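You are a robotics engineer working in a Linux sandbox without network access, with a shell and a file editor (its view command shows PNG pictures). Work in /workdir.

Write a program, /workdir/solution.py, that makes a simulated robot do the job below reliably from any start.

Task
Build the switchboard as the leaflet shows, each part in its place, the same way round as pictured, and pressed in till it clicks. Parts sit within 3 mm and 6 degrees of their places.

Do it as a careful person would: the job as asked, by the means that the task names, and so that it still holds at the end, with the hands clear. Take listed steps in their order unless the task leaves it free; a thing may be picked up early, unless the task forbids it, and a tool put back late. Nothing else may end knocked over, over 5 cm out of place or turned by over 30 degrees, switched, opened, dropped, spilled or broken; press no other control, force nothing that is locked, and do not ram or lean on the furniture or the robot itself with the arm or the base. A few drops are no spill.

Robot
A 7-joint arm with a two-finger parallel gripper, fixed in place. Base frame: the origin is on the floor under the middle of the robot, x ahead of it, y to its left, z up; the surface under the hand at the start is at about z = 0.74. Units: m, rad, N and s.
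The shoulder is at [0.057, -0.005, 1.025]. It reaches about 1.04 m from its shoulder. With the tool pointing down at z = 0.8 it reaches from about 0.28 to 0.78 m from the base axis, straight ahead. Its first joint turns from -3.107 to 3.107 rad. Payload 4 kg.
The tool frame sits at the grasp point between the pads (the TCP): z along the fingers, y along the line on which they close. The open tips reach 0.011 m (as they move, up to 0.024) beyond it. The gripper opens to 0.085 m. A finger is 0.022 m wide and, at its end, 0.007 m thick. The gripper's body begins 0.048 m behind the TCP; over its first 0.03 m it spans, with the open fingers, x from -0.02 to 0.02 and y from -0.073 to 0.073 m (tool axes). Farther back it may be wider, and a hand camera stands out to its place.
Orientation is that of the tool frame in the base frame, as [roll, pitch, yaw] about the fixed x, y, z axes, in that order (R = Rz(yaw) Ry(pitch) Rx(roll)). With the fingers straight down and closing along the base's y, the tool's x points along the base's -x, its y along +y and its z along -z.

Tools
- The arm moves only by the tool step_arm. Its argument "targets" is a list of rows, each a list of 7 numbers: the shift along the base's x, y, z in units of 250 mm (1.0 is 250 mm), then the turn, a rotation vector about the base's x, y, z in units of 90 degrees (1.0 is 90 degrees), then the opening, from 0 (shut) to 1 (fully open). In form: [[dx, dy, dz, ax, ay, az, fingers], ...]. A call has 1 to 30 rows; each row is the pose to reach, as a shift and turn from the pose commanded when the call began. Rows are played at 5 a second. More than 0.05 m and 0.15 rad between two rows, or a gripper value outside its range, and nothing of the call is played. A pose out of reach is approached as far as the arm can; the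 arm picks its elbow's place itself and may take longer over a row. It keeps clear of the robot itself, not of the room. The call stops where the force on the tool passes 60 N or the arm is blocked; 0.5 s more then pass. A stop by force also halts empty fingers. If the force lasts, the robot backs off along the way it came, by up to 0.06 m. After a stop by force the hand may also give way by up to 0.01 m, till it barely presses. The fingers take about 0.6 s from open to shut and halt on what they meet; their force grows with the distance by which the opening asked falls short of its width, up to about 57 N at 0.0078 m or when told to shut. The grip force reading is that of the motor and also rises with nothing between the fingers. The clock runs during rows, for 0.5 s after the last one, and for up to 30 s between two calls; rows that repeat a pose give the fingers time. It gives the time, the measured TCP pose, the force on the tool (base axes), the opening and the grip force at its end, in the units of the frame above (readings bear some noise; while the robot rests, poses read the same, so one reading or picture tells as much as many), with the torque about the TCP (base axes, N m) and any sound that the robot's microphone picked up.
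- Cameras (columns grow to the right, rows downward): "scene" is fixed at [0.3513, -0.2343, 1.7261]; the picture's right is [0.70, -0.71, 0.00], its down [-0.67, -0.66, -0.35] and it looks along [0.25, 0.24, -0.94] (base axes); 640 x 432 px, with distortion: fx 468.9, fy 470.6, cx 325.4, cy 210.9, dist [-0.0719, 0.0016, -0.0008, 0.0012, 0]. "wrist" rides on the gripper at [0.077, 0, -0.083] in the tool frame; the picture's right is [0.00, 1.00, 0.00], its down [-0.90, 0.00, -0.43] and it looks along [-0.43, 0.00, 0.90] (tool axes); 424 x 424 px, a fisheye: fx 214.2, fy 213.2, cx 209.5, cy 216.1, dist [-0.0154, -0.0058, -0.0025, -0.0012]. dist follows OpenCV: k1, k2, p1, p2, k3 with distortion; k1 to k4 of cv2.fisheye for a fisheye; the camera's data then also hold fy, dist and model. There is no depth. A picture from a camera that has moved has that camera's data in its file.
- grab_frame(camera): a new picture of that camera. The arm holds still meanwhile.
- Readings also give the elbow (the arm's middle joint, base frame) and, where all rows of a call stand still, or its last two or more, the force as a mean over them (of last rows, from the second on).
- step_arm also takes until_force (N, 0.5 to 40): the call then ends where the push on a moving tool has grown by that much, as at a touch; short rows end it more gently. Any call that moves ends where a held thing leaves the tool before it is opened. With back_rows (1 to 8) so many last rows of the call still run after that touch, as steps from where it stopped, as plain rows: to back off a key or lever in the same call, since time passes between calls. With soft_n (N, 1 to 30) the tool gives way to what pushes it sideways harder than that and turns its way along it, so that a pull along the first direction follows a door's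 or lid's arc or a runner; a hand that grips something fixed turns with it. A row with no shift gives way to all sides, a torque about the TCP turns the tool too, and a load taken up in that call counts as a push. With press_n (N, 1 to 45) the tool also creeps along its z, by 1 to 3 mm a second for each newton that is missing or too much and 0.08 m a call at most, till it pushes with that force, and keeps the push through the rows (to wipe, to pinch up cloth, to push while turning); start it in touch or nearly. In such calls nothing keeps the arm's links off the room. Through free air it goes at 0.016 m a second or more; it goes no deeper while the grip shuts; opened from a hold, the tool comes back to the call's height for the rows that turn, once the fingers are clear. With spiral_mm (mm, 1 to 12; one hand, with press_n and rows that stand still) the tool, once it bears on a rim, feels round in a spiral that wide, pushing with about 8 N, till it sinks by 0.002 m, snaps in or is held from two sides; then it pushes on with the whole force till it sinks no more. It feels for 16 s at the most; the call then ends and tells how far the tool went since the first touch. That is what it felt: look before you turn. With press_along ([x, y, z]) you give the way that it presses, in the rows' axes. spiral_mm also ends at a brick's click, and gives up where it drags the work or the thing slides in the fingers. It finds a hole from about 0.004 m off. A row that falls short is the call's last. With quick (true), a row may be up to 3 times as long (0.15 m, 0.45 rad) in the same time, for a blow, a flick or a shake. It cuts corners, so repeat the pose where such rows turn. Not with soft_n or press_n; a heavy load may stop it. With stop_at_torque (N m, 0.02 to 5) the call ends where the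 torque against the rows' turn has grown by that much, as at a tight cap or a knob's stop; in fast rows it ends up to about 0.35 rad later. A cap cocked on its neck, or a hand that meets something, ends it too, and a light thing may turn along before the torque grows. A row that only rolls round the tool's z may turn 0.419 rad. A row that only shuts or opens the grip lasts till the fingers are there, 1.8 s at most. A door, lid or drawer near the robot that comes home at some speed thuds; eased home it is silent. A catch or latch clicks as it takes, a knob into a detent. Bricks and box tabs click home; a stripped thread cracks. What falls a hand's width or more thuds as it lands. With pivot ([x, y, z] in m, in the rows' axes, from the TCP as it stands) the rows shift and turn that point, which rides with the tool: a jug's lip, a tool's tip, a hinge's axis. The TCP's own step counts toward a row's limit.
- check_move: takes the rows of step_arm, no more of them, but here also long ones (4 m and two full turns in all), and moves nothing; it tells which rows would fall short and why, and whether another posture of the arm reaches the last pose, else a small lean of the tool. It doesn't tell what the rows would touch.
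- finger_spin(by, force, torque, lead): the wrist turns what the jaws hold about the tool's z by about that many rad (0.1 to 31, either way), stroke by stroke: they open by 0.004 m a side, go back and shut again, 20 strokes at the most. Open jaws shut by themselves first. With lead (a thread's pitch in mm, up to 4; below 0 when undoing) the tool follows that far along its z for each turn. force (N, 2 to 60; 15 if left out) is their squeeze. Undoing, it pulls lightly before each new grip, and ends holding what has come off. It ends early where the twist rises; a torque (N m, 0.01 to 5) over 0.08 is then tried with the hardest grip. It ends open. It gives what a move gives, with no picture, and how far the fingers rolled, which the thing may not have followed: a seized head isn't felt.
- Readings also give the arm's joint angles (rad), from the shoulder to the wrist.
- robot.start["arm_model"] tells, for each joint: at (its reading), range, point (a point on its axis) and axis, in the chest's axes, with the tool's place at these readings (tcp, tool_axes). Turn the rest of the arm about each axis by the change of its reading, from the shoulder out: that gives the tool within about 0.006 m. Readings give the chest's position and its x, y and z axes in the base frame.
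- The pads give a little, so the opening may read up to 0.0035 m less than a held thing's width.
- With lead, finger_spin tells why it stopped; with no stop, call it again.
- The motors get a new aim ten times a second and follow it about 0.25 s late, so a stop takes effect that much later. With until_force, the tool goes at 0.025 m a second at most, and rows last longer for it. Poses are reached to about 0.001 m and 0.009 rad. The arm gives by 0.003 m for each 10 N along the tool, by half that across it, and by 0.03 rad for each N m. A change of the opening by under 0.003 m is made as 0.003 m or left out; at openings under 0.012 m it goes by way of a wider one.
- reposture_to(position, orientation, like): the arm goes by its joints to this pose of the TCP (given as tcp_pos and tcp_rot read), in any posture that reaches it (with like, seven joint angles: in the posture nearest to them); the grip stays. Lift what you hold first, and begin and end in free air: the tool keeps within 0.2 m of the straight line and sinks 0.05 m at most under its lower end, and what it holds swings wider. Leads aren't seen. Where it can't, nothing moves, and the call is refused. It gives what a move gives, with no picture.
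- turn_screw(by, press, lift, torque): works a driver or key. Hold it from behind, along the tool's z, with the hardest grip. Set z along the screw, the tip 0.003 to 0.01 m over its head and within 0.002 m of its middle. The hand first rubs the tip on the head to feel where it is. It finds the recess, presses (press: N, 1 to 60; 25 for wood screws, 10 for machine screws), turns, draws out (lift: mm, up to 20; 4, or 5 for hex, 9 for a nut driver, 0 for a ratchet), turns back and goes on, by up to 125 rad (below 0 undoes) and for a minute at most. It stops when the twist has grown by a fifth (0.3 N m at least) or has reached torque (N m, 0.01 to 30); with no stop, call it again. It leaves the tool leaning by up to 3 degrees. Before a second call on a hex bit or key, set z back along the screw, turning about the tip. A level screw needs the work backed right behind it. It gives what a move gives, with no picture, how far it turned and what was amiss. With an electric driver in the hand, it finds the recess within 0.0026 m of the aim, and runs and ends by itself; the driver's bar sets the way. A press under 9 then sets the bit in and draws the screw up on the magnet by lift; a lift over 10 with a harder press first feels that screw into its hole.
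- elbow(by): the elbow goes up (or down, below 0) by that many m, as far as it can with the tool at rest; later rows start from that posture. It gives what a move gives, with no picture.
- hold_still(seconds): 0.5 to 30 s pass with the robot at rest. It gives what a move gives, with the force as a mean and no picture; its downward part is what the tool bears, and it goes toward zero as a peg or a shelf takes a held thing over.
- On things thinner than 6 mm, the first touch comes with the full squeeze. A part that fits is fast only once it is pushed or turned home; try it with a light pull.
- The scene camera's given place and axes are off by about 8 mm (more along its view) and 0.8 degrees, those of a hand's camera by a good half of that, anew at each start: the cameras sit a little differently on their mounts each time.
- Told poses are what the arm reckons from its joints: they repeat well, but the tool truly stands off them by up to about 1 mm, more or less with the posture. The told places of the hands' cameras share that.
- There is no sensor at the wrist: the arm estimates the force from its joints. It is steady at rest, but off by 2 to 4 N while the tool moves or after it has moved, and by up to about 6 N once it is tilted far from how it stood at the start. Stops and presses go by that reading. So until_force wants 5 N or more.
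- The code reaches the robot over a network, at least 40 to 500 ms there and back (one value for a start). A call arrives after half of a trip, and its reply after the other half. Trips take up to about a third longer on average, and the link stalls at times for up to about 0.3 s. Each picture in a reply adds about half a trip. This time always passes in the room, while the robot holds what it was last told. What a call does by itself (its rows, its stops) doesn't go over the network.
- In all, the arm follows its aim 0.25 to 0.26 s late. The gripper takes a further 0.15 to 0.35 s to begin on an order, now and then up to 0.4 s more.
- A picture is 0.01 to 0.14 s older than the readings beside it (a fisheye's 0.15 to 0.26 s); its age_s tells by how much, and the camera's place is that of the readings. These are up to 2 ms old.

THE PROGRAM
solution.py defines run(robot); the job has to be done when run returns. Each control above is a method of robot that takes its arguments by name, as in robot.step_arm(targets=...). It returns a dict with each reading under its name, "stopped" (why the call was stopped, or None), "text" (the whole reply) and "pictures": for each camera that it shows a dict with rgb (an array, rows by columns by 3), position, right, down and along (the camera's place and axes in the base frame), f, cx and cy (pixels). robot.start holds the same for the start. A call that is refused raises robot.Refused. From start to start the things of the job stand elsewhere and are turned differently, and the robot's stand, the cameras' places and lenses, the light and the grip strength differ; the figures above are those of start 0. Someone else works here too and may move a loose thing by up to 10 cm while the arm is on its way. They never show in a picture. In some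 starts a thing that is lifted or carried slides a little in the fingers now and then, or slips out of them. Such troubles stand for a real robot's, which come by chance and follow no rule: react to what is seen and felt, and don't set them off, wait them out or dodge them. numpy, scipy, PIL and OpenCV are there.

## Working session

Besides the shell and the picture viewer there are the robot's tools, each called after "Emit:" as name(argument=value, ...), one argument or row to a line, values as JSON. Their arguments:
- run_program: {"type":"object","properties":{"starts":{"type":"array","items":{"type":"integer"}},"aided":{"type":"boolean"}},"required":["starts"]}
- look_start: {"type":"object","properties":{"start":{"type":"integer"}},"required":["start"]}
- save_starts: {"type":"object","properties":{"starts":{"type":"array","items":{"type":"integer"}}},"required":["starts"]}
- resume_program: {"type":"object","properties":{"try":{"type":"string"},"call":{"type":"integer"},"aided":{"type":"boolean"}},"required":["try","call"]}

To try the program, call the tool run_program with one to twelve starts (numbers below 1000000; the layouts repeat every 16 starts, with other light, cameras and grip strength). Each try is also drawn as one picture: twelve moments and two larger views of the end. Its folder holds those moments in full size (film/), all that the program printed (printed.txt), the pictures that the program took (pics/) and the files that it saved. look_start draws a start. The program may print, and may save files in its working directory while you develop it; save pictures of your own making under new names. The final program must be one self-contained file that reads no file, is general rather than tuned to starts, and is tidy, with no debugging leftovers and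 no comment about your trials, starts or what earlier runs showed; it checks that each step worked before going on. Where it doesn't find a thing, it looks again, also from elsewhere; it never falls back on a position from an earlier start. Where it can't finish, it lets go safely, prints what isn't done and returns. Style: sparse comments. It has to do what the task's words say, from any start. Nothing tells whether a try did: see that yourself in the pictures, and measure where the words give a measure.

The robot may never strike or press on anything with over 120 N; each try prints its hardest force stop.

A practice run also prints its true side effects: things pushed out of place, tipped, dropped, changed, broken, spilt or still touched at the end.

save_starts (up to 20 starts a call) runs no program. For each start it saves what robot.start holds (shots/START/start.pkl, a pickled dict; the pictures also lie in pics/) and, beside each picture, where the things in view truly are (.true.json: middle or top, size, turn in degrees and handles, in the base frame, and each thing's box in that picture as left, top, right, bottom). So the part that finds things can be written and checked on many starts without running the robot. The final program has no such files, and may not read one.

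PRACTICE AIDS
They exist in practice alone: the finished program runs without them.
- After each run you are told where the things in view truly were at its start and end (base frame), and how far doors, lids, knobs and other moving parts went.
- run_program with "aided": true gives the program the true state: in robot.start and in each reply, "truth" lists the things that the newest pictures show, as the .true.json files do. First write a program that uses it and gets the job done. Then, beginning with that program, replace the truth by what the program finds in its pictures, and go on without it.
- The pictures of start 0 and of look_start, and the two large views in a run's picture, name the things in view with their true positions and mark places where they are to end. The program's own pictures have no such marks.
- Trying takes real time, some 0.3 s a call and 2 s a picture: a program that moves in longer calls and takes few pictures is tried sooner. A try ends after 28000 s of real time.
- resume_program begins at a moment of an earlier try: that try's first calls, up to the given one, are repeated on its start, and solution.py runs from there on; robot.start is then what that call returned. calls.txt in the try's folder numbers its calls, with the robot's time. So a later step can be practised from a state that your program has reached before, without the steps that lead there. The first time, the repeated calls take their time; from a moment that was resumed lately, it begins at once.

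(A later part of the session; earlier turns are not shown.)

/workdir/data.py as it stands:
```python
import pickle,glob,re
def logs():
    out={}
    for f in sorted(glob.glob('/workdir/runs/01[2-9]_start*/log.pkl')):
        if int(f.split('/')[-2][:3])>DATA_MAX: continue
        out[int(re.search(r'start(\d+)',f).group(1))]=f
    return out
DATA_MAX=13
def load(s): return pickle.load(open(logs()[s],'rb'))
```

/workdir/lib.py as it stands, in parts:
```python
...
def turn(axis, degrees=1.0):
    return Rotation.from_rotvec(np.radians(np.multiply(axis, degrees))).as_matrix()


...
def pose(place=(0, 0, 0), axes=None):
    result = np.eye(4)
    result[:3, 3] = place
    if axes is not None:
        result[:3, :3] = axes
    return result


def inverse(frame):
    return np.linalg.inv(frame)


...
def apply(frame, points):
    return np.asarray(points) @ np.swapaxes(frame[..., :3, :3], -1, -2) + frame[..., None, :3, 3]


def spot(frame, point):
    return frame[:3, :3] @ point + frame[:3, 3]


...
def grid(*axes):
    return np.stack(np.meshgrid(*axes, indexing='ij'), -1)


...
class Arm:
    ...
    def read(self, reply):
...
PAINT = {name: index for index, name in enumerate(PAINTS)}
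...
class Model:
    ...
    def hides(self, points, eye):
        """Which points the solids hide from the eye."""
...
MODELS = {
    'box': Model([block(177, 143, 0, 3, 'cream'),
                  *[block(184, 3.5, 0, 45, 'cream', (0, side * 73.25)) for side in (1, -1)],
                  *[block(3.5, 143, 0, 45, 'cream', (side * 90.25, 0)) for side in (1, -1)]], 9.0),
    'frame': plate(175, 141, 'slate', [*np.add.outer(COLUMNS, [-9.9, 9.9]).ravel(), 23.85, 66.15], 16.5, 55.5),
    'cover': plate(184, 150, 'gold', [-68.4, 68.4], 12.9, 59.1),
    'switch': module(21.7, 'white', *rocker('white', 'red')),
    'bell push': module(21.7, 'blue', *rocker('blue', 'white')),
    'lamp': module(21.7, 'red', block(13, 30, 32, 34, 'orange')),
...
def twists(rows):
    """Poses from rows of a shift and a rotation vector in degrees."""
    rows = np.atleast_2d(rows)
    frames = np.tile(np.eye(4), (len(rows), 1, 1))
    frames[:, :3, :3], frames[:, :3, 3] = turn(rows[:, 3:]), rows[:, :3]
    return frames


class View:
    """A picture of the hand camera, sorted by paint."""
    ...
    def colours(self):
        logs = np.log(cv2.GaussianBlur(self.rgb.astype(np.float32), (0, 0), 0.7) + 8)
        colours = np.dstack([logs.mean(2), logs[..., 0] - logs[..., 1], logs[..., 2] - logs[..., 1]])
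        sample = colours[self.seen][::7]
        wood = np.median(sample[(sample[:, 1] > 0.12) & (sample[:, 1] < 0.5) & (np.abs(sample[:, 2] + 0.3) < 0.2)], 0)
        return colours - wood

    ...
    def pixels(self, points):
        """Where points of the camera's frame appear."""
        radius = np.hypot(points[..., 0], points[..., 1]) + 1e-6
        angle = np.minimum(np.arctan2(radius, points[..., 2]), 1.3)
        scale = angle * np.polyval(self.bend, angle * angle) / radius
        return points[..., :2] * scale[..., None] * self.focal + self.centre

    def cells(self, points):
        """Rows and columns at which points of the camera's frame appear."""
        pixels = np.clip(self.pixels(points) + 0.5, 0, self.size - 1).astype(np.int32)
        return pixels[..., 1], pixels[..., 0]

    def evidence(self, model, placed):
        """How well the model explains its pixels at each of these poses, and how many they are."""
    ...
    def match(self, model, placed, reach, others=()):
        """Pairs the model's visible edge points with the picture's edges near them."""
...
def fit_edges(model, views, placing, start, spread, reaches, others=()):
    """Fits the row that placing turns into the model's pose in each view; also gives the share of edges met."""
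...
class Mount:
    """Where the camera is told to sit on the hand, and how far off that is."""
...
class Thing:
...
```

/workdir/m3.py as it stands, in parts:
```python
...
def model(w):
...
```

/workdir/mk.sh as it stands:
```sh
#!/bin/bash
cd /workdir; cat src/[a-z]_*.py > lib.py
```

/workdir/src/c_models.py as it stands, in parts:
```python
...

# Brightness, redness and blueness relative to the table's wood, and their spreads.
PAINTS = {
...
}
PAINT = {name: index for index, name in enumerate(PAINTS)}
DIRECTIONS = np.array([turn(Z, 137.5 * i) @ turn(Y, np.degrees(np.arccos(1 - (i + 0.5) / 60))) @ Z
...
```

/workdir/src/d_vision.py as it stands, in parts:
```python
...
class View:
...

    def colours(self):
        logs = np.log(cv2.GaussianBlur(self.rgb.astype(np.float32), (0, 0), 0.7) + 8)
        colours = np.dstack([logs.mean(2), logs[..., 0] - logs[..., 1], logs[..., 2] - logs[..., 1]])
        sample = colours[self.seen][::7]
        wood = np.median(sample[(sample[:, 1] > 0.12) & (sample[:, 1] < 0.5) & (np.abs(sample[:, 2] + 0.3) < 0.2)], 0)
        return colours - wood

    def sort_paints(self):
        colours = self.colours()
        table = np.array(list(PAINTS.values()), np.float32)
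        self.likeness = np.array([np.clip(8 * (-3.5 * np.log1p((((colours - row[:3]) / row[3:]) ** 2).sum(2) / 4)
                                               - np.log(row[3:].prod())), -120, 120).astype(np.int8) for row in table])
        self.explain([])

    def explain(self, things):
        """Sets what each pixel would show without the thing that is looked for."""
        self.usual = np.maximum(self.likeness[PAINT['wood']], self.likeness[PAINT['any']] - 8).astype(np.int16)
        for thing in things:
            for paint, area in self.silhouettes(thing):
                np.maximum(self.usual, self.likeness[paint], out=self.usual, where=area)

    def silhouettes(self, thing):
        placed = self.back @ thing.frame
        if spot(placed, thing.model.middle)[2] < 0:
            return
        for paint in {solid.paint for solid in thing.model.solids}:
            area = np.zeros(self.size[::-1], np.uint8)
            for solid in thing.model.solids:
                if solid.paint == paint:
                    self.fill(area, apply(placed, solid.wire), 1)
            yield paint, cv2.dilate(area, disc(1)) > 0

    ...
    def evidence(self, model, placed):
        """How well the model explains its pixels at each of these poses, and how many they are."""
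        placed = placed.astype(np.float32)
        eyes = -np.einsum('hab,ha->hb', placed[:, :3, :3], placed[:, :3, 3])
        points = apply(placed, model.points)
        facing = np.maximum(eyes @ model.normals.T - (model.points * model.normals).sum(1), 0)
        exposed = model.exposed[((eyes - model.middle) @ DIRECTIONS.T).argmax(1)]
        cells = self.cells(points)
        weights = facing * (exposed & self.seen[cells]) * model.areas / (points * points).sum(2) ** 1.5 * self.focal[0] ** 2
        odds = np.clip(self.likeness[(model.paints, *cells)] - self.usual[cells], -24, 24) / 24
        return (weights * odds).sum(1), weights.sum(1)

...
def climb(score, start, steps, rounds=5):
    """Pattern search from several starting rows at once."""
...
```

```bash
cd /workdir && cat > dev.py <<'E'
from lib import *
import data,pickle,time
np.set_printoptions(precision=2,suppress=True,linewidth=200)
KIND={'module frame':'frame','cover plate':'cover','light switch module':'switch','bell push module':'bell push','pilot lamp module':'lamp','fuse module':'fuse','fan dimmer module':'dimmer','socket module':'socket','dimmer knob':'knob'}
def draw(view,things,f=3,half=None,size=None):
    im=cv2.resize(np.clip((view.rgb[...,::-1]/255.)**0.75*290,0,255).astype(np.uint8),None,fx=f,fy=f,interpolation=cv2.INTER_CUBIC)
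    for t in things:
        P=view.back@t.frame
        pts,found,across,w=view.match(t.model,P,1.5)
        u=(view.pixels(apply(P,pts))+0.5)*f-0.5
        for (x,y),k in zip(u.round().astype(int),w): cv2.circle(im,(int(x),int(y)),1,(0,255,0) if k>0.3 else (0,0,255),-1)
    if half:
        m=((view.pixels(spot(view.back,things[0].middle))+0.5)*f).astype(int).clip(0,424*f-1); im=cv2.copyMakeBorder(im,half,half,half,half,0)[m[1]:m[1]+2*half,m[0]:m[0]+2*half]
    if size: im=cv2.resize(im,(size,size),interpolation=cv2.INTER_AREA)
    return np.ascontiguousarray(im[::-1,::-1])
def sheet(T,n,name='v/a.png'):
    T=list(T)
    while len(T)%n: T.append(T[0]*0)
    cv2.imwrite(name,np.vstack([np.hstack(T[i:i+n]) for i in range(0,len(T),n)]))
def truths(L):
    out={}
    for l in L:
        for t in l['truth'] or []:
            if t['name'] in KIND: out[(t['name'],)+tuple(np.round(np.array(t['centre'][:2])/0.015).astype(int))]=t
    res=[]
    for t in out.values():
        if all(np.linalg.norm(np.subtract(t['centre'],o['centre']))>0.005 for o in res): res.append(t)
    return res
def views(s,tags,cal=None):
    L=data.load(s); m=Mount(L[1]['pic'],L[1]['tcp'])
    if cal is not None: m.error=cal; m.doubt=4
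    return L,m,[View(l['pic'],l['opening'],m) for l in L if l['tag'] in tags]
E
cat > t_stat.py <<'E'
from dev import *
cal=pickle.load(open('cal.pkl','rb'))
S={}; TH={}; T=[]
for s in data.logs():
    if s in(36,): continue
    L,m,V=views(s,['far','near','calib'],cal[s][0]); things=[Thing('box',cal[s][1])]
    for t in truths(L):
        k=KIND[t['name']]; M=MODELS[k]; c=np.array(t['centre'])*1e3
        near=[v for v in V if v.seen[v.cells(spot(v.back,c))]]
        near=sorted(near,key=lambda v:np.linalg.norm(v.frame[:3,3]-c))[:5]
        if t['tilt']>45: Rs=[turn(Z,y)@turn(Y,a) for y in range(0,360,10) for a in(85,-85)]
        else: Rs=[turn(Z,t['yaw'])]
        F=np.array([pose(c-R@M.middle,R) for R in Rs])
        F=F[sum(v.evidence(M,v.back@F)[0] for v in near).argmax()]
        A=pose(c); pl=lambda x:[v.back@A@twists(x)[0]@inverse(A)@F for v in near]
        x,q=fit_edges(M,near,pl,np.zeros(6),[5,5,1,3 if k in('frame','cover') else 1,3 if k in('frame','cover') else 1,10],[4,3,2,1.5],things[:1])
        th=Thing(k,A@twists(x)[0]@inverse(A)@F); th.q=q; th.x=x; th.t=t; things.append(th)
        if s==42: T.append(draw(near[0],[th],4 if k not in('frame','cover') else 1,110))
    TH[s]=[(t.kind,t.frame) for t in things]
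    print(s,[(t.kind[:2],round(float(t.q),1),round(float(np.linalg.norm(t.x[:2])),1)) for t in things[1:]])
    for v in V:
        C=v.colours(); cover=np.zeros((424,424),bool)
        for t in things:
            M=t.model; P=v.back@t.frame; eye=inverse(P)[:3,3]; pts=apply(P,M.points); c=v.cells(pts)
            d=eye-M.points; cosn=(d*M.normals).sum(1)/np.linalg.norm(d,axis=1)
            ok=(cosn>0.25)&v.seen[c]&~M.hides(M.points,eye)&(np.linalg.norm(pts,axis=1)<380)
            if t.kind!='box':
                W=inverse(things[0].frame)@v.frame; ok&=~things[0].model.hides(apply(W,pts),W[:3,3])
            for p in set(M.paints):
                k=ok&(M.paints==p); S.setdefault((s,p),[]).append(np.c_[C[c][k],(M.normals@t.frame[:3,:3].T)[k,2],M.areas[k]*cosn[k]])
        G=np.c_[grid(np.arange(300,400,6),np.arange(-250,450,6)).reshape(-1,2)]; G=np.c_[G,np.full(len(G),740)]
        c=v.cells(apply(v.back,G)); k=v.seen[c]&(G[:,1]>0); S.setdefault((s,0),[]).append(np.c_[C[c][k],np.ones((k.sum(),2))])
pickle.dump(TH,open('things.pkl','wb')); S={k:np.vstack(a) for k,a in S.items()}; pickle.dump(S,open('stat.pkl','wb'))
sheet(T,7)
for n,p in PAINT.items():
    A=[a for (s,q),a in S.items() if q==p and len(a)]
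    if not A: continue
    for nm,f in(('top',lambda a:a[a[:,3]>0.5]),('side',lambda a:a[a[:,3]<=0.5])):
        B=[f(a)[:,:3] for a in A if len(f(a))>5]
        if not B: continue
        md=np.array([np.median(b,0) for b in B]); al=np.vstack(B)
        print(f'{n:7s}{nm:5s}',np.median(al,0),'sd',np.diff(np.percentile(al,[16,84],axis=0),axis=0)[0]/2,'between',md.std(0),len(al))
E
python t_stat.py
```

```text
16 [('fr', 0.8, 0.5), ('sw', 0.7, 0.4), ('sw', 0.7, 0.3), ('sw', 0.7, 0.7), ('sw', 0.7, 0.6), ('di', 0.8, 0.9), ('la', 0.8, 0.8), ('fu', 0.7, 0.3), ('be', 0.6, 0.5), ('sw', 0.5, 0.7), ('so', 0.8, 0.4), ('kn', 0.7, 1.0), ('co', 0.8, 0.4)]
27 [('fr', 0.8, 1.1), ('sw', 0.7, 1.0), ('sw', 0.8, 0.7), ('sw', 0.8, 1.5), ('sw', 0.8, 1.7), ('di', 0.8, 1.4), ('la', 0.8, 1.1), ('fu', 0.8, 1.2), ('be', 0.8, 1.1), ('sw', 0.8, 0.8), ('so', 0.9, 1.2), ('kn', 0.6, 1.5), ('co', 0.8, 1.3)]
34 [('fr', 0.8, 0.3), ('sw', 0.7, 0.7), ('sw', 0.7, 1.0), ('sw', 0.5, 0.6), ('sw', 0.7, 1.3), ('di', 0.6, 0.3), ('la', 0.7, 1.1), ('fu', 0.7, 0.6), ('be', 0.6, 0.5), ('sw', 0.7, 0.7), ('so', 0.7, 0.5), ('kn', 0.7, 1.2), ('co', 0.8, 0.8)]
37 [('fr', 0.7, 0.5), ('sw', 0.6, 0.8), ('sw', 0.6, 0.4), ('sw', 0.5, 0.5), ('sw', 0.7, 1.9), ('di', 0.7, 0.4), ('la', 0.7, 0.1), ('fu', 0.6, 0.2), ('be', 0.5, 0.7), ('sw', 0.6, 0.5), ('so', 0.6, 0.8), ('kn', 0.6, 1.0), ('co', 0.7, 0.4)]
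17 [('fr', 0.8, 0.1), ('sw', 0.7, 1.6), ('sw', 0.7, 1.4), ('sw', 0.6, 0.5), ('sw', 0.7, 2.2), ('di', 0.7, 0.7), ('la', 0.7, 1.4), ('fu', 0.7, 0.1), ('be', 0.7, 0.9), ('sw', 0.7, 1.7), ('so', 0.7, 0.7), ('kn', 0.8, 0.9), ('co', 0.8, 0.9)]
19 [('fr', 0.9, 0.3), ('sw', 0.7, 0.9), ('sw', 0.8, 0.8), ('sw', 0.8, 0.8), ('sw', 0.9, 0.9), ('di', 0.8, 1.1), ('la', 0.8, 0.8), ('fu', 0.8, 1.0), ('be', 0.6, 1.2), ('sw', 0.8, 0.8), ('so', 0.9, 1.5), ('kn', 0.4, 2.4), ('co', 0.9, 1.0)]
23 [('fr', 0.8, 1.6), ('sw', 0.7, 0.9), ('sw', 0.6, 1.3), ('sw', 0.6, 0.7), ('sw', 0.7, 1.3), ('di', 0.4, 1.0), ('la', 0.7, 1.2), ('fu', 0.7, 0.4), ('be', 0.6, 0.8), ('sw', 0.7, 1.1), ('so', 0.7, 0.6), ('kn', 0.7, 0.7), ('co', 0.7, 1.7)]
25 [('fr', 0.9, 0.8), ('sw', 0.8, 0.7), ('sw', 0.7, 0.6), ('sw', 0.7, 0.6), ('sw', 0.7, 0.9), ('di', 0.8, 1.2), ('la', 0.7, 0.4), ('fu', 0.7, 0.3), ('be', 0.8, 0.2), ('sw', 0.7, 0.7), ('so', 0.8, 0.3), ('kn', 0.8, 0.3), ('co', 0.8, 0.1)]
29 [('fr', 0.9, 0.7), ('sw', 0.8, 1.2), ('sw', 0.8, 0.7), ('sw', 0.7, 0.6), ('sw', 0.7, 0.5), ('di', 0.8, 1.0), ('la', 0.8, 0.9), ('fu', 0.8, 0.8), ('be', 0.7, 1.0), ('sw', 0.8, 1.0), ('so', 0.8, 0.2), ('kn', 0.5, 0.5), ('co', 0.9, 0.1)]
38 [('fr', 0.8, 0.3), ('sw', 0.6, 0.2), ('sw', 0.7, 1.1), ('sw', 0.7, 0.9), ('sw', 0.7, 1.0), ('di', 0.8, 0.5), ('la', 0.7, 0.4), ('fu', 0.7, 0.6), ('be', 0.8, 0.9), ('sw', 0.3, 0.6), ('so', 0.8, 0.1), ('kn', 0.6, 0.7), ('co', 0.8, 0.5)]
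40 [('fr', 0.9, 0.9), ('sw', 0.7, 1.3), ('sw', 0.6, 0.6), ('sw', 0.8, 0.9), ('sw', 0.4, 1.7), ('di', 0.8, 0.8), ('la', 0.9, 0.5), ('fu', 0.8, 0.3), ('be', 0.7, 0.3), ('sw', 0.8, 2.1), ('so', 0.8, 0.5), ('kn', 0.8, 0.7), ('co', 0.9, 1.3)]
42 [('fr', 0.8, 1.1), ('sw', 0.8, 2.0), ('sw', 0.7, 1.6), ('sw', 0.7, 1.0), ('sw', 0.4, 2.1), ('di', 0.7, 1.1), ('la', 0.8, 2.0), ('fu', 0.8, 1.7), ('be', 0.7, 2.0), ('sw', 0.7, 1.7), ('so', 0.8, 1.5), ('kn', 0.7, 2.2), ('co', 0.8, 1.9)]
44 [('fr', 0.9, 0.2), ('sw', 0.8, 1.6), ('sw', 0.8, 0.9), ('sw', 0.8, 0.9), ('sw', 0.8, 1.3), ('di', 0.8, 0.7), ('la', 0.8, 1.3), ('fu', 0.8, 1.6), ('be', 0.8, 1.3), ('sw', 0.8, 1.0), ('so', 0.8, 0.3), ('kn', 0.9, 0.7), ('co', 0.9, 1.2)]
47 [('fr', 0.9, 0.9), ('sw', 0.8, 1.4), ('sw', 0.8, 0.8), ('sw', 0.7, 0.6), ('sw', 0.8, 0.6), ('di', 0.8, 0.6), ('la', 0.8, 0.8), ('fu', 0.8, 1.0), ('be', 0.7, 0.6), ('sw', 0.8, 0.3), ('so', 0.8, 0.3), ('kn', 0.7, 0.8), ('co', 0.8, 0.7)]
wood   top   [ 0.19 -0.01  0.03] sd [0.14 0.03 0.05] between [0.03 0.   0.01] 104637
white  top   [ 0.88 -0.29  0.26] sd [0.15 0.02 0.03] between [0.02 0.   0.  ] 37780
white  side  [ 0.27 -0.25  0.23] sd [0.32 0.04 0.04] between [0.07 0.01 0.01] 16528
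grey   top   [ 0.41 -0.31  0.29] sd [0.17 0.02 0.02] between [0.07 0.01 0.01] 11062
grey   side  [-0.06 -0.27  0.28] sd [0.27 0.04 0.03] between [0.09 0.01 0.01] 3485
body   top   [-0.05 -0.31  0.3 ] sd [0.19 0.04 0.04] between [0.03 0.   0.01] 34976
body   side  [-0.69 -0.19  0.22] sd [0.28 0.1  0.09] between [0.06 0.02 0.01] 26929
black  top   [-0.4  -0.29  0.26] sd [0.36 0.07 0.06] between [0.12 0.01 0.01] 7371
black  side  [-0.96 -0.16  0.18] sd [0.27 0.09 0.09] between [0.06 0.04 0.04] 3572
blue   top   [ 0.15 -0.63  0.75] sd [0.23 0.18 0.12] between [0.08 0.04 0.02] 4539
blue   side  [-0.36 -0.51  0.72] sd [0.29 0.23 0.16] between [0.15 0.13 0.1 ] 2529
red    top   [-0.1   0.73  0.19] sd [0.18 0.16 0.06] between [0.06 0.05 0.02] 5050
red    side  [-0.7   0.68  0.02] sd [0.36 0.37 0.14] between [0.11 0.17 0.06] 3109
orange top   [-0.16  0.68 -0.02] sd [0.31 0.12 0.09] between [0.14 0.08 0.06] 993
orange side  [-0.65  0.72 -0.19] sd [0.23 0.18 0.12] between [0.19 0.1  0.1 ] 1176
gold   top   [ 0.37 -0.1  -0.26] sd [0.21 0.02 0.09] between [0.03 0.01 0.01] 13415
gold   side  [-0.24 -0.05 -0.29] sd [0.24 0.03 0.08] between [0.1  0.01 0.03] 1813
slate  top   [ 0.21 -0.33  0.31] sd [0.19 0.02 0.03] between [0.03 0.   0.01] 33027
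slate  side  [-0.57 -0.26  0.26] sd [0.28 0.05 0.05] between [0.06 0.01 0.01] 6114
cream  top   [ 0.64 -0.26  0.17] sd [0.26 0.01 0.03] between [0.02 0.   0.  ] 47507
cream  side  [ 0.18 -0.24  0.11] sd [0.24 0.03 0.04] between [0.02 0.   0.  ] 25042
```

View /workdir/v/a.png

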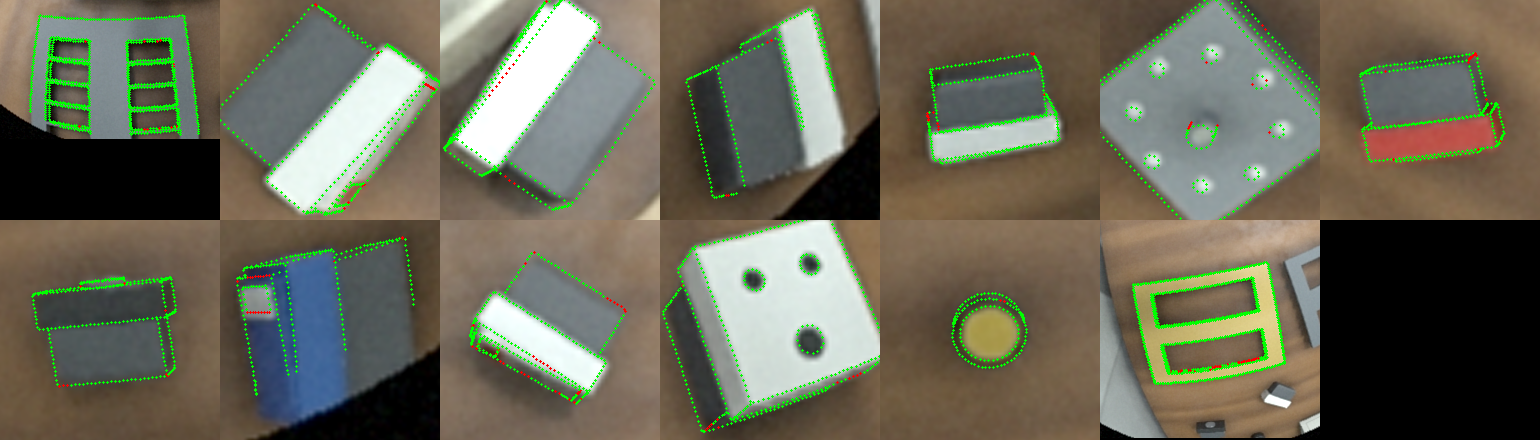

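```bash
cd /workdir && python - <<'E'
s=open('/workdir/src/d_vision.py').read()
a=s.index("    def colours(self):"); b=s.index("    def sort_paints")
s=s[:a]+'''    def colours(self):
        """Brightness, coolness and tint of each pixel, relative to the table's wood."""
        logs = np.log(cv2.GaussianBlur(self.rgb.astype(np.float32), (0, 0), 0.7) + 8)
        colours = logs @ np.array([[1 / 3, -1, 1], [1 / 3, 0, -2], [1 / 3, 1, 1]], np.float32)
        sample = colours[self.seen][::7]
        wooden = (sample[:, 1] < -0.3) & (sample[:, 1] > -0.9) & (np.abs(sample[:, 2]) < 0.2)
        return colours - np.median(sample[wooden if wooden.sum() > 200 else slice(None)], 0)

'''+s[b:]
open('/workdir/src/d_vision.py','w').write(s)
s=open('/workdir/t_stat.py').read()
s=s.replace("        G=np.c_[grid","""        G=grid(np.arange(540,600,3),things[0].frame[1,3]+np.arange(160,186,3),[764]).reshape(-1,3)
        if v.frame[1,3]>G[0,1]-120:
            c=v.cells(apply(v.back,G)); k=v.seen[c]; S.setdefault((s,1),[]).append(np.c_[C[c][k],np.ones((k.sum(),2))])
        G=np.c_[grid""").replace("    print(s,[","    0 and print(s,[")
open('/workdir/t_stat.py','w').write(s)
import data,numpy as np
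for s in list(data.logs())[:8]:
    L=data.load(s); m=np.mean([l['pic']['rgb'].mean(2) for l in L],0); p=L[0]['pic']
    yy,xx=np.mgrid[:424,:424]; r=np.hypot(xx-p['cx'],yy-p['cy']); lit=m>25
    print(s,round(p['f'],1),round(p['cx'],1),round(p['cy'],1),r[lit].max().round(1),r[(m<14)&(yy>212)].min().round(1),np.hypot(xx-211.5,yy-211.5)[lit].max().round(1),p['dist'])
E
./mk.sh; python t_stat.py
```

```text
16 214.2 209.5 216.1 232.1 125.6 236.1 [-0.0154 -0.0058 -0.0025 -0.0012]
27 214.2 209.5 216.1 231.9 141.1 236.0 [-0.0154 -0.0058 -0.0025 -0.0012]
34 214.2 209.5 216.1 232.3 120.6 236.0 [-0.0154 -0.0058 -0.0025 -0.0012]
37 214.2 209.5 216.1 232.3 121.7 236.5 [-0.0154 -0.0058 -0.0025 -0.0012]
17 214.2 209.5 216.1 231.9 109.5 236.2 [-0.0154 -0.0058 -0.0025 -0.0012]
19 214.2 209.5 216.1 231.4 120.8 235.3 [-0.0154 -0.0058 -0.0025 -0.0012]
23 214.2 209.5 216.1 232.3 128.5 236.2 [-0.0154 -0.0058 -0.0025 -0.0012]
25 214.2 209.5 216.1 231.9 118.6 236.0 [-0.0154 -0.0058 -0.0025 -0.0012]
wood   top   [0.19 0.03 0.02] sd [0.14 0.07 0.03] between [0.03 0.01 0.  ] 104637
any    top   [ 0.28  0.08 -0.13] sd [0.24 0.09 0.05] between [0.02 0.02 0.01] 16133
white  top   [ 0.81  0.55 -0.02] sd [0.49 0.05 0.02] between [0.04 0.01 0.  ] 37767
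white  side  [ 0.05  0.48 -0.01] sd [0.51 0.16 0.03] between [0.13 0.02 0.01] 14439
grey   top   [ 0.41  0.6  -0.01] sd [0.18 0.04 0.02] between [0.07 0.01 0.  ] 11064
grey   side  [-0.04  0.56  0.  ] sd [0.25 0.07 0.02] between [0.08 0.02 0.01] 3340
body   top   [ 0.03  0.56 -0.  ] sd [0.53 0.31 0.21] between [0.06 0.02 0.01] 35086
body   side  [-0.62  0.4   0.03] sd [0.42 0.21 0.05] between [0.08 0.04 0.01] 27386
black  top   [-0.29  0.55 -0.02] sd [0.36 0.15 0.04] between [0.18 0.02 0.01] 7314
black  side  [-0.88  0.34  0.01] sd [0.35 0.2  0.04] between [0.2  0.11 0.02] 3439
blue   top   [0.14 1.38 0.11] sd [0.24 0.3  0.07] between [0.09 0.06 0.02] 4533
blue   side  [-0.35  1.22  0.19] sd [0.3  0.38 0.09] between [0.15 0.22 0.03] 2511
red    top   [-0.09  0.59  0.01] sd [0.2  0.35 0.16] between [0.08 0.31 0.22] 4947
red    side  [-0.47  0.29  0.03] sd [0.42 0.33 0.09] between [0.16 0.29 0.19] 3030
orange top   [-0.11  0.49  0.03] sd [0.23 0.67 0.34] between [0.14 0.33 0.17] 1031
orange side  [-0.64  0.41  0.03] sd [0.31 0.2  0.04] between [0.19 0.32 0.21] 1377
gold   top   [ 0.37 -0.15 -0.36] sd [0.22 0.1  0.08] between [0.03 0.01 0.01] 13415
gold   side  [-0.24 -0.24 -0.35] sd [0.24 0.1  0.07] between [0.1  0.05 0.03] 1813
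slate  top   [ 0.21  0.64 -0.01] sd [0.19 0.05 0.02] between [0.04 0.01 0.  ] 33027
slate  side  [-0.57  0.52  0.01] sd [0.28 0.1  0.04] between [0.07 0.03 0.01] 6114
cream  top   [ 0.63  0.43 -0.09] sd [0.26 0.04 0.03] between [0.02 0.01 0.  ] 47507
cream  side  [ 0.18  0.34 -0.12] sd [0.24 0.06 0.03] between [0.03 0.01 0.  ] 25042
```

```bash
cd /workdir && python - <<'E'
s=open('/workdir/src/c_models.py').read()
a=s.index("# Brightness, redness"); b=s.index("PAINT = {")
s=s[:a]+'''# Brightness, coolness and tint against the table's wood: of faces turned up, of the others, and their spread.
PAINTS = {
    'wood': ((0.05, 0.02, 0.01), (-0.45, -0.02, 0.02), (0.22, 0.09, 0.035)),
    'birch': ((0.3, 0.08, -0.14), (-0.2, -0.05, -0.13), (0.25, 0.1, 0.04)),
    'any': ((0.3, 0.45, -0.02), (-0.4, 0.4, 0.0), (0.6, 0.35, 0.15)),
    'white': ((0.85, 0.55, -0.02), (0.25, 0.47, -0.01), (0.2, 0.07, 0.03)),
    'grey': ((0.41, 0.6, -0.01), (-0.06, 0.54, 0.0), (0.2, 0.06, 0.03)),
    'body': ((-0.05, 0.6, -0.01), (-0.65, 0.45, 0.02), (0.2, 0.09, 0.035)),
    'black': ((-0.45, 0.55, -0.02), (-0.95, 0.36, 0.01), (0.22, 0.11, 0.04)),
    'blue': ((0.12, 1.45, 0.12), (-0.36, 1.3, 0.2), (0.24, 0.28, 0.08)),
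    'red': ((-0.1, -0.54, 0.9), (-0.65, -0.6, 0.7), (0.24, 0.2, 0.22)),
    'orange': ((-0.1, -0.7, 0.6), (-0.6, -0.85, 0.5), (0.28, 0.25, 0.2)),
    'gold': ((0.37, -0.16, -0.36), (-0.24, -0.24, -0.34), (0.22, 0.11, 0.08)),
    'slate': ((0.21, 0.64, -0.01), (-0.55, 0.53, 0.01), (0.2, 0.06, 0.03)),
    'cream': ((0.64, 0.43, -0.09), (0.18, 0.34, -0.12), (0.25, 0.05, 0.03)),
}
'''+s[b:]
open('/workdir/src/c_models.py','w').write(s)
s=open('/workdir/src/d_vision.py').read()
a=s.index("    def sort_paints"); b=s.index("    def silhouettes")
s=s[:a]+'''    def sort_paints(self):
        """Keeps eight times the log-likelihood of each paint, lit and shaded, at each pixel."""
        planes = np.moveaxis(self.colours(), 2, 0).copy()
        self.likeness = np.empty((len(PAINTS), 2, *planes.shape[1:]), np.int8)
        for maps, (lit, shaded, spread) in zip(self.likeness, PAINTS.values()):
            for k, (mean, widths) in enumerate([(lit, spread), (shaded, [1.4 * w for w in spread])]):
                distance = sum(((plane - m) / w) ** 2 for plane, m, w in zip(planes, mean, widths))
                maps[k] = np.maximum(-36 * np.log1p(distance / 6) - 8 * np.log(np.prod(widths)), -70)
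        self.explain([])

    def shows(self, paint):
        return self.likeness[PAINT[paint]].max(0)

    def explain(self, things):
        """Sets how likely each pixel is without the thing that is looked for."""
        self.usual = np.maximum(np.maximum(self.shows('wood'), self.shows('birch') - 12), self.shows('any') - 8)
        for thing in things:
            for paint, area in self.silhouettes(thing):
                np.maximum(self.usual, self.likeness[paint].max(0), out=self.usual, where=area)

'''+s[b:]
s=s.replace('''        odds = np.clip(self.likeness[(model.paints, *cells)] - self.usual[cells], -24, 24) / 24
''','''        shaded = (self.frame[2, :3] @ placed[:, :3, :3] @ model.normals.T < 0.5).astype(np.int8)
        odds = np.clip((self.likeness[(model.paints, shaded, *cells)] - self.usual[cells].astype(np.float32)) / 24, -1, 1)
''')
open('/workdir/src/d_vision.py','w').write(s)
E
./mk.sh
cat > t_cal.py <<'E'
from dev import *
out={}
for s in data.logs():
    t0=time.time()
    L,mount,V=views(s,['calib','hub'])
    by=[t for l in L for t in l['truth'] if t['name']=='inlet elbow'][0]['centre'][1]*1e3-182
    B=pose((575,by,740),turn(Z,-90)); M=MODELS['box']
    def placing(rows):
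        rows=np.atleast_2d(rows); E=inverse(twists(rows[:,:6])); P=B@twists(rows[:,6:12])
        return [E@inverse(v.told)@P for v in V]
    sc=lambda rows: sum(v.evidence(M,p)[0] for v,p in zip(V,placing(rows)))
    r,b=climb(sc,np.zeros((1,12)),[4,4,4,0,0,0,4,4,0,0,0,2],3)
    sp=[6,6,6,.6,.6,.6,30,30,.5,.05,.05,5]
    r2,q=fit_edges(M,V,lambda x:[p[0] for p in placing(x)],r[0],sp,[8,6,5,4,3,3,2,2,1.5,1.5])
    print(s,r[0][[0,1,2,6,7,11]],r2,round(q,2),round(time.time()-t0,1))
    mount.error=twists(r2[:6])[0]; mount.doubt=4
    for v in V: v.mount(mount)
    f0=V[0].focal.copy(); c0=V[0].centre.copy()
    def pl(x):
        return [np.diag([1+x[12]/100,1+x[13]/100,1,1])@p[0] for p in placing(x)]
    r3,q=fit_edges(M,V,pl,np.r_[r2,0,0],sp+[1,1],[2,2,1.5,1.5])
    per=[]
    for v in V:
        P=v.back@B@twists(r2[6:])[0]; x,_=fit_edges(M,[v],lambda x:[P@twists(x)[0]],np.zeros(6),[3,3,3,.05,.05,1],[2,1.5]); per.append(x[:3])
    print('      f',r3[12:],round(q,2),'per view',np.round(per,1).tolist())
    out[s]=(twists(r2[:6])[0],B@twists(r2[6:])[0])
pickle.dump(out,open('cal.pkl','wb'))
E
python t_cal.py
```

```text
16 [ 6.22  2.3   4.86 -0.63  0.    0.09] [ 5.92  1.23  4.01 -0.27 -0.03  0.48 -0.41 -0.28  0.39  0.01 -0.02 -0.05] 0.87 0.8
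      f [0.68 0.61] 0.85 per view [[-0.2, 0.2, -0.5], [-0.0, -0.0, -0.6], [-0.2, 0.0, 0.2], [-0.0, -0.3, 0.7], [0.6, 0.4, 0.5], [-0.1, -0.0, 0.1], [0.1, 0.3, 0.0], [-0.2, -0.4, 0.8]]
27 [0. 0. 5. 0. 0. 0.] [-2.92 -2.4  10.2  -0.67 -0.17  0.53 -0.98 -0.4   0.61 -0.    0.02 -0.09] 0.94 0.7
      f [0.58 0.39] 0.94 per view [[-0.5, 0.0, -1.0], [-0.3, 0.3, -1.0], [-0.0, -0.3, 0.0], [-0.1, -0.2, 0.2], [-0.0, 0.2, 0.2], [0.0, 0.2, 0.0], [0.1, -0.1, 0.7], [0.1, -0.1, 0.3]]
34 [-1.  0. -4.  0.  1.  0.] [-0.9  -2.88 -5.75 -0.66  0.   -0.07 -0.09  0.02  0.37  0.01  0.   -0.17] 0.83 0.6
      f [-0.03 -0.51] 0.79 per view [[0.1, 0.0, -0.1], [0.2, -0.0, 0.4], [-0.3, 0.3, -0.3], [0.1, -0.2, 0.2], [0.3, -0.1, 0.8], [0.0, 0.0, -0.1], [-0.1, 0.2, 0.5], [0.2, -0.0, -0.5]]
37 [ 1.    0.   -2.63 -1.    1.29  1.5 ] [-1.01 -0.13 -1.79 -0.23  0.39  0.21 -0.35 -0.   -0.28  0.03 -0.01 -0.09] 0.71 0.7
      f [ 0.22 -0.28] 0.7 per view [[0.4, -0.4, 0.7], [0.5, -0.4, 0.8], [-0.4, 0.4, -0.4], [-0.2, -0.3, 0.3], [0.3, -0.3, 0.6], [0.2, -0.1, -0.5], [-0.1, 0.4, 0.2], [-0.4, -0.8, 1.4]]
17 [0. 0. 4. 0. 0. 0.] [ 0.37 -0.01  1.82 -0.37  0.01 -0.1  -0.25 -0.55  0.56 -0.   -0.04  0.3 ] 0.86 0.6
      f [ 0.17 -0.27] 0.85 per view [[-0.2, -0.2, -0.4], [0.5, 0.2, -0.2], [-0.1, 0.1, 0.2], [-0.0, -0.4, 0.8], [0.6, -0.6, 0.7], [-0.2, 0.5, 0.6], [0.1, -0.1, 0.8], [0.2, -0.1, -0.2]]
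19 [ 2.01 -2.   -2.    0.    0.    0.  ] [ 0.58 -2.07 -2.84 -0.01  0.44 -0.66 -0.82  0.12  0.8   0.01 -0.03  0.12] 0.95 0.7
      f [0.44 0.31] 0.95 per view [[-0.2, 0.2, -0.5], [-0.0, 0.0, -0.4], [-0.5, 0.2, -0.2], [0.0, 0.2, 0.6], [0.2, -0.1, 0.8], [0.1, 0.2, 0.6], [0.1, -0.1, 0.7], [-0.3, -0.3, 0.2]]
23 [ 2.3   0.   -0.51 -1.    0.    1.28] [ 1.48 -0.1   0.51  0.06  0.31  0.25 -0.74 -0.67  0.38  0.01  0.01  0.13] 0.85 0.6
      f [0.66 0.74] 0.85 per view [[0.1, 0.1, 0.5], [0.5, -0.2, 0.5], [-0.3, 0.1, -0.1], [-0.0, 0.0, -0.3], [-0.0, 0.1, -0.0], [-0.0, 0.2, 0.5], [-0.1, 0.4, -0.2], [-0.2, -0.6, 1.0]]
25 [ 0.    0.   -6.    0.    0.    0.13] [-0.39  0.08 -5.88 -0.01  0.21  0.27 -0.28 -0.47  0.06  0.02 -0.01 -0.08] 0.92 0.6
      f [0.37 0.29] 0.91 per view [[0.0, -0.0, -0.1], [-0.3, 0.2, -0.8], [-0.3, 0.1, -0.0], [0.2, 0.1, 0.3], [0.5, -0.0, 0.2], [0.0, -0.2, -0.3], [0.1, 0.2, 0.3], [-0.3, -0.3, 0.6]]
29 [ 4.32  5.   -0.19  0.75  1.43  0.  ] [ 3.47  3.47 -1.43 -0.51  0.27 -0.05 -0.01  0.11  0.41  0.   -0.02 -0.06] 0.92 0.7
      f [0.47 0.12] 0.92 per view [[-0.4, 0.3, 0.1], [0.7, -0.3, -0.6], [-0.1, 0.2, 0.2], [0.0, 0.2, 0.6], [0.2, -0.1, 0.1], [-0.1, 0.1, 0.2], [0.0, 0.0, 0.4], [-0.2, -0.3, 0.6]]
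36 [ 4.  4. -4.  0.  0.  0.] [-0.67 -0.8  -0.57 -0.69  0.83  0.08 -0.23 -0.37  0.6   0.01  0.    0.21] 0.9 0.6
      f [0.69 0.62] 0.88 per view [[-0.2, -0.0, -0.6], [0.1, 0.2, -0.2], [-0.1, -0.0, -0.0], [-0.3, -0.2, 0.4], [0.1, 0.0, 0.2], [-0.0, 0.5, 1.0], [-0.1, -0.0, 0.2], [-0.1, -0.4, 0.6]]
38 [-0.19 -1.83 12.    0.    1.    0.62] [ 0.54 -1.3  11.06 -0.07 -0.2   0.   -0.24 -0.2   0.26  0.    0.01  0.  ] 0.89 0.6
      f [0.88 0.86] 0.87 per view [[-0.0, 0.0, 0.1], [0.1, -0.2, -0.1], [-0.2, 0.0, -0.1], [-0.2, 0.1, 0.9], [0.3, 0.2, 0.7], [-0.1, 0.1, 0.3], [0.1, 0.0, 0.3], [-0.4, -0.4, 1.4]]
40 [ 8.    2.98 -4.85 -1.49  0.52 -0.49] [ 6.19  3.37 -3.14 -0.04  0.41  0.09 -0.88 -0.41  0.59  0.   -0.01 -0.04] 0.92 0.7
      f [0.75 0.63] 0.92 per view [[-0.6, 0.3, -1.4], [-0.1, 0.2, -1.0], [-0.3, 0.2, 0.3], [-0.0, -0.1, 0.7], [0.4, -0.3, 0.3], [-0.0, 0.2, 0.6], [0.0, 0.2, 0.3], [-0.0, -0.3, -0.1]]
42 [ 0.97  0.   10.35 -1.35 -2.    0.  ] [-1.   -3.58  9.92 -0.61  0.27 -0.22 -0.59 -1.71 -0.13 -0.01 -0.03  0.03] 0.89 0.7
      f [0.71 0.6 ] 0.88 per view [[-0.3, 0.2, -1.6], [-0.6, 0.2, -1.1], [-0.1, 0.0, 0.2], [-0.1, -0.1, 1.0], [-0.4, -0.5, 0.8], [-0.2, 0.7, 1.0], [-0.0, 0.1, 0.4], [0.2, -0.2, 0.2]]
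44 [-4.    0.    4.67  0.    0.    0.  ] [-2.63 -3.67  9.83 -0.3  -0.17 -0.22 -0.65  0.37 -0.22 -0.01  0.02  0.05] 0.95 0.6
      f [0.03 0.14] 0.95 per view [[-0.3, -0.1, -0.7], [0.0, 0.3, -0.1], [0.1, -0.1, -0.1], [-0.3, 0.1, 0.6], [0.2, -0.2, 0.6], [-0.1, -0.2, 0.3], [0.0, 0.3, 0.5], [0.1, 0.2, -0.2]]
47 [0. 0. 3. 0. 0. 0.] [-2.53 -3.27  3.51 -0.28  0.33  0.38 -0.68  0.45  0.28  0.02  0.01 -0.06] 0.92 0.6
      f [0.34 0.37] 0.94 per view [[-0.6, -0.1, -0.9], [-0.0, 0.4, -0.6], [0.1, -0.1, 0.1], [-0.1, -0.1, 0.3], [0.3, -0.2, 0.4], [-0.1, -0.1, -0.0], [-0.0, 0.3, 0.2], [0.1, -0.1, 0.4]]
```

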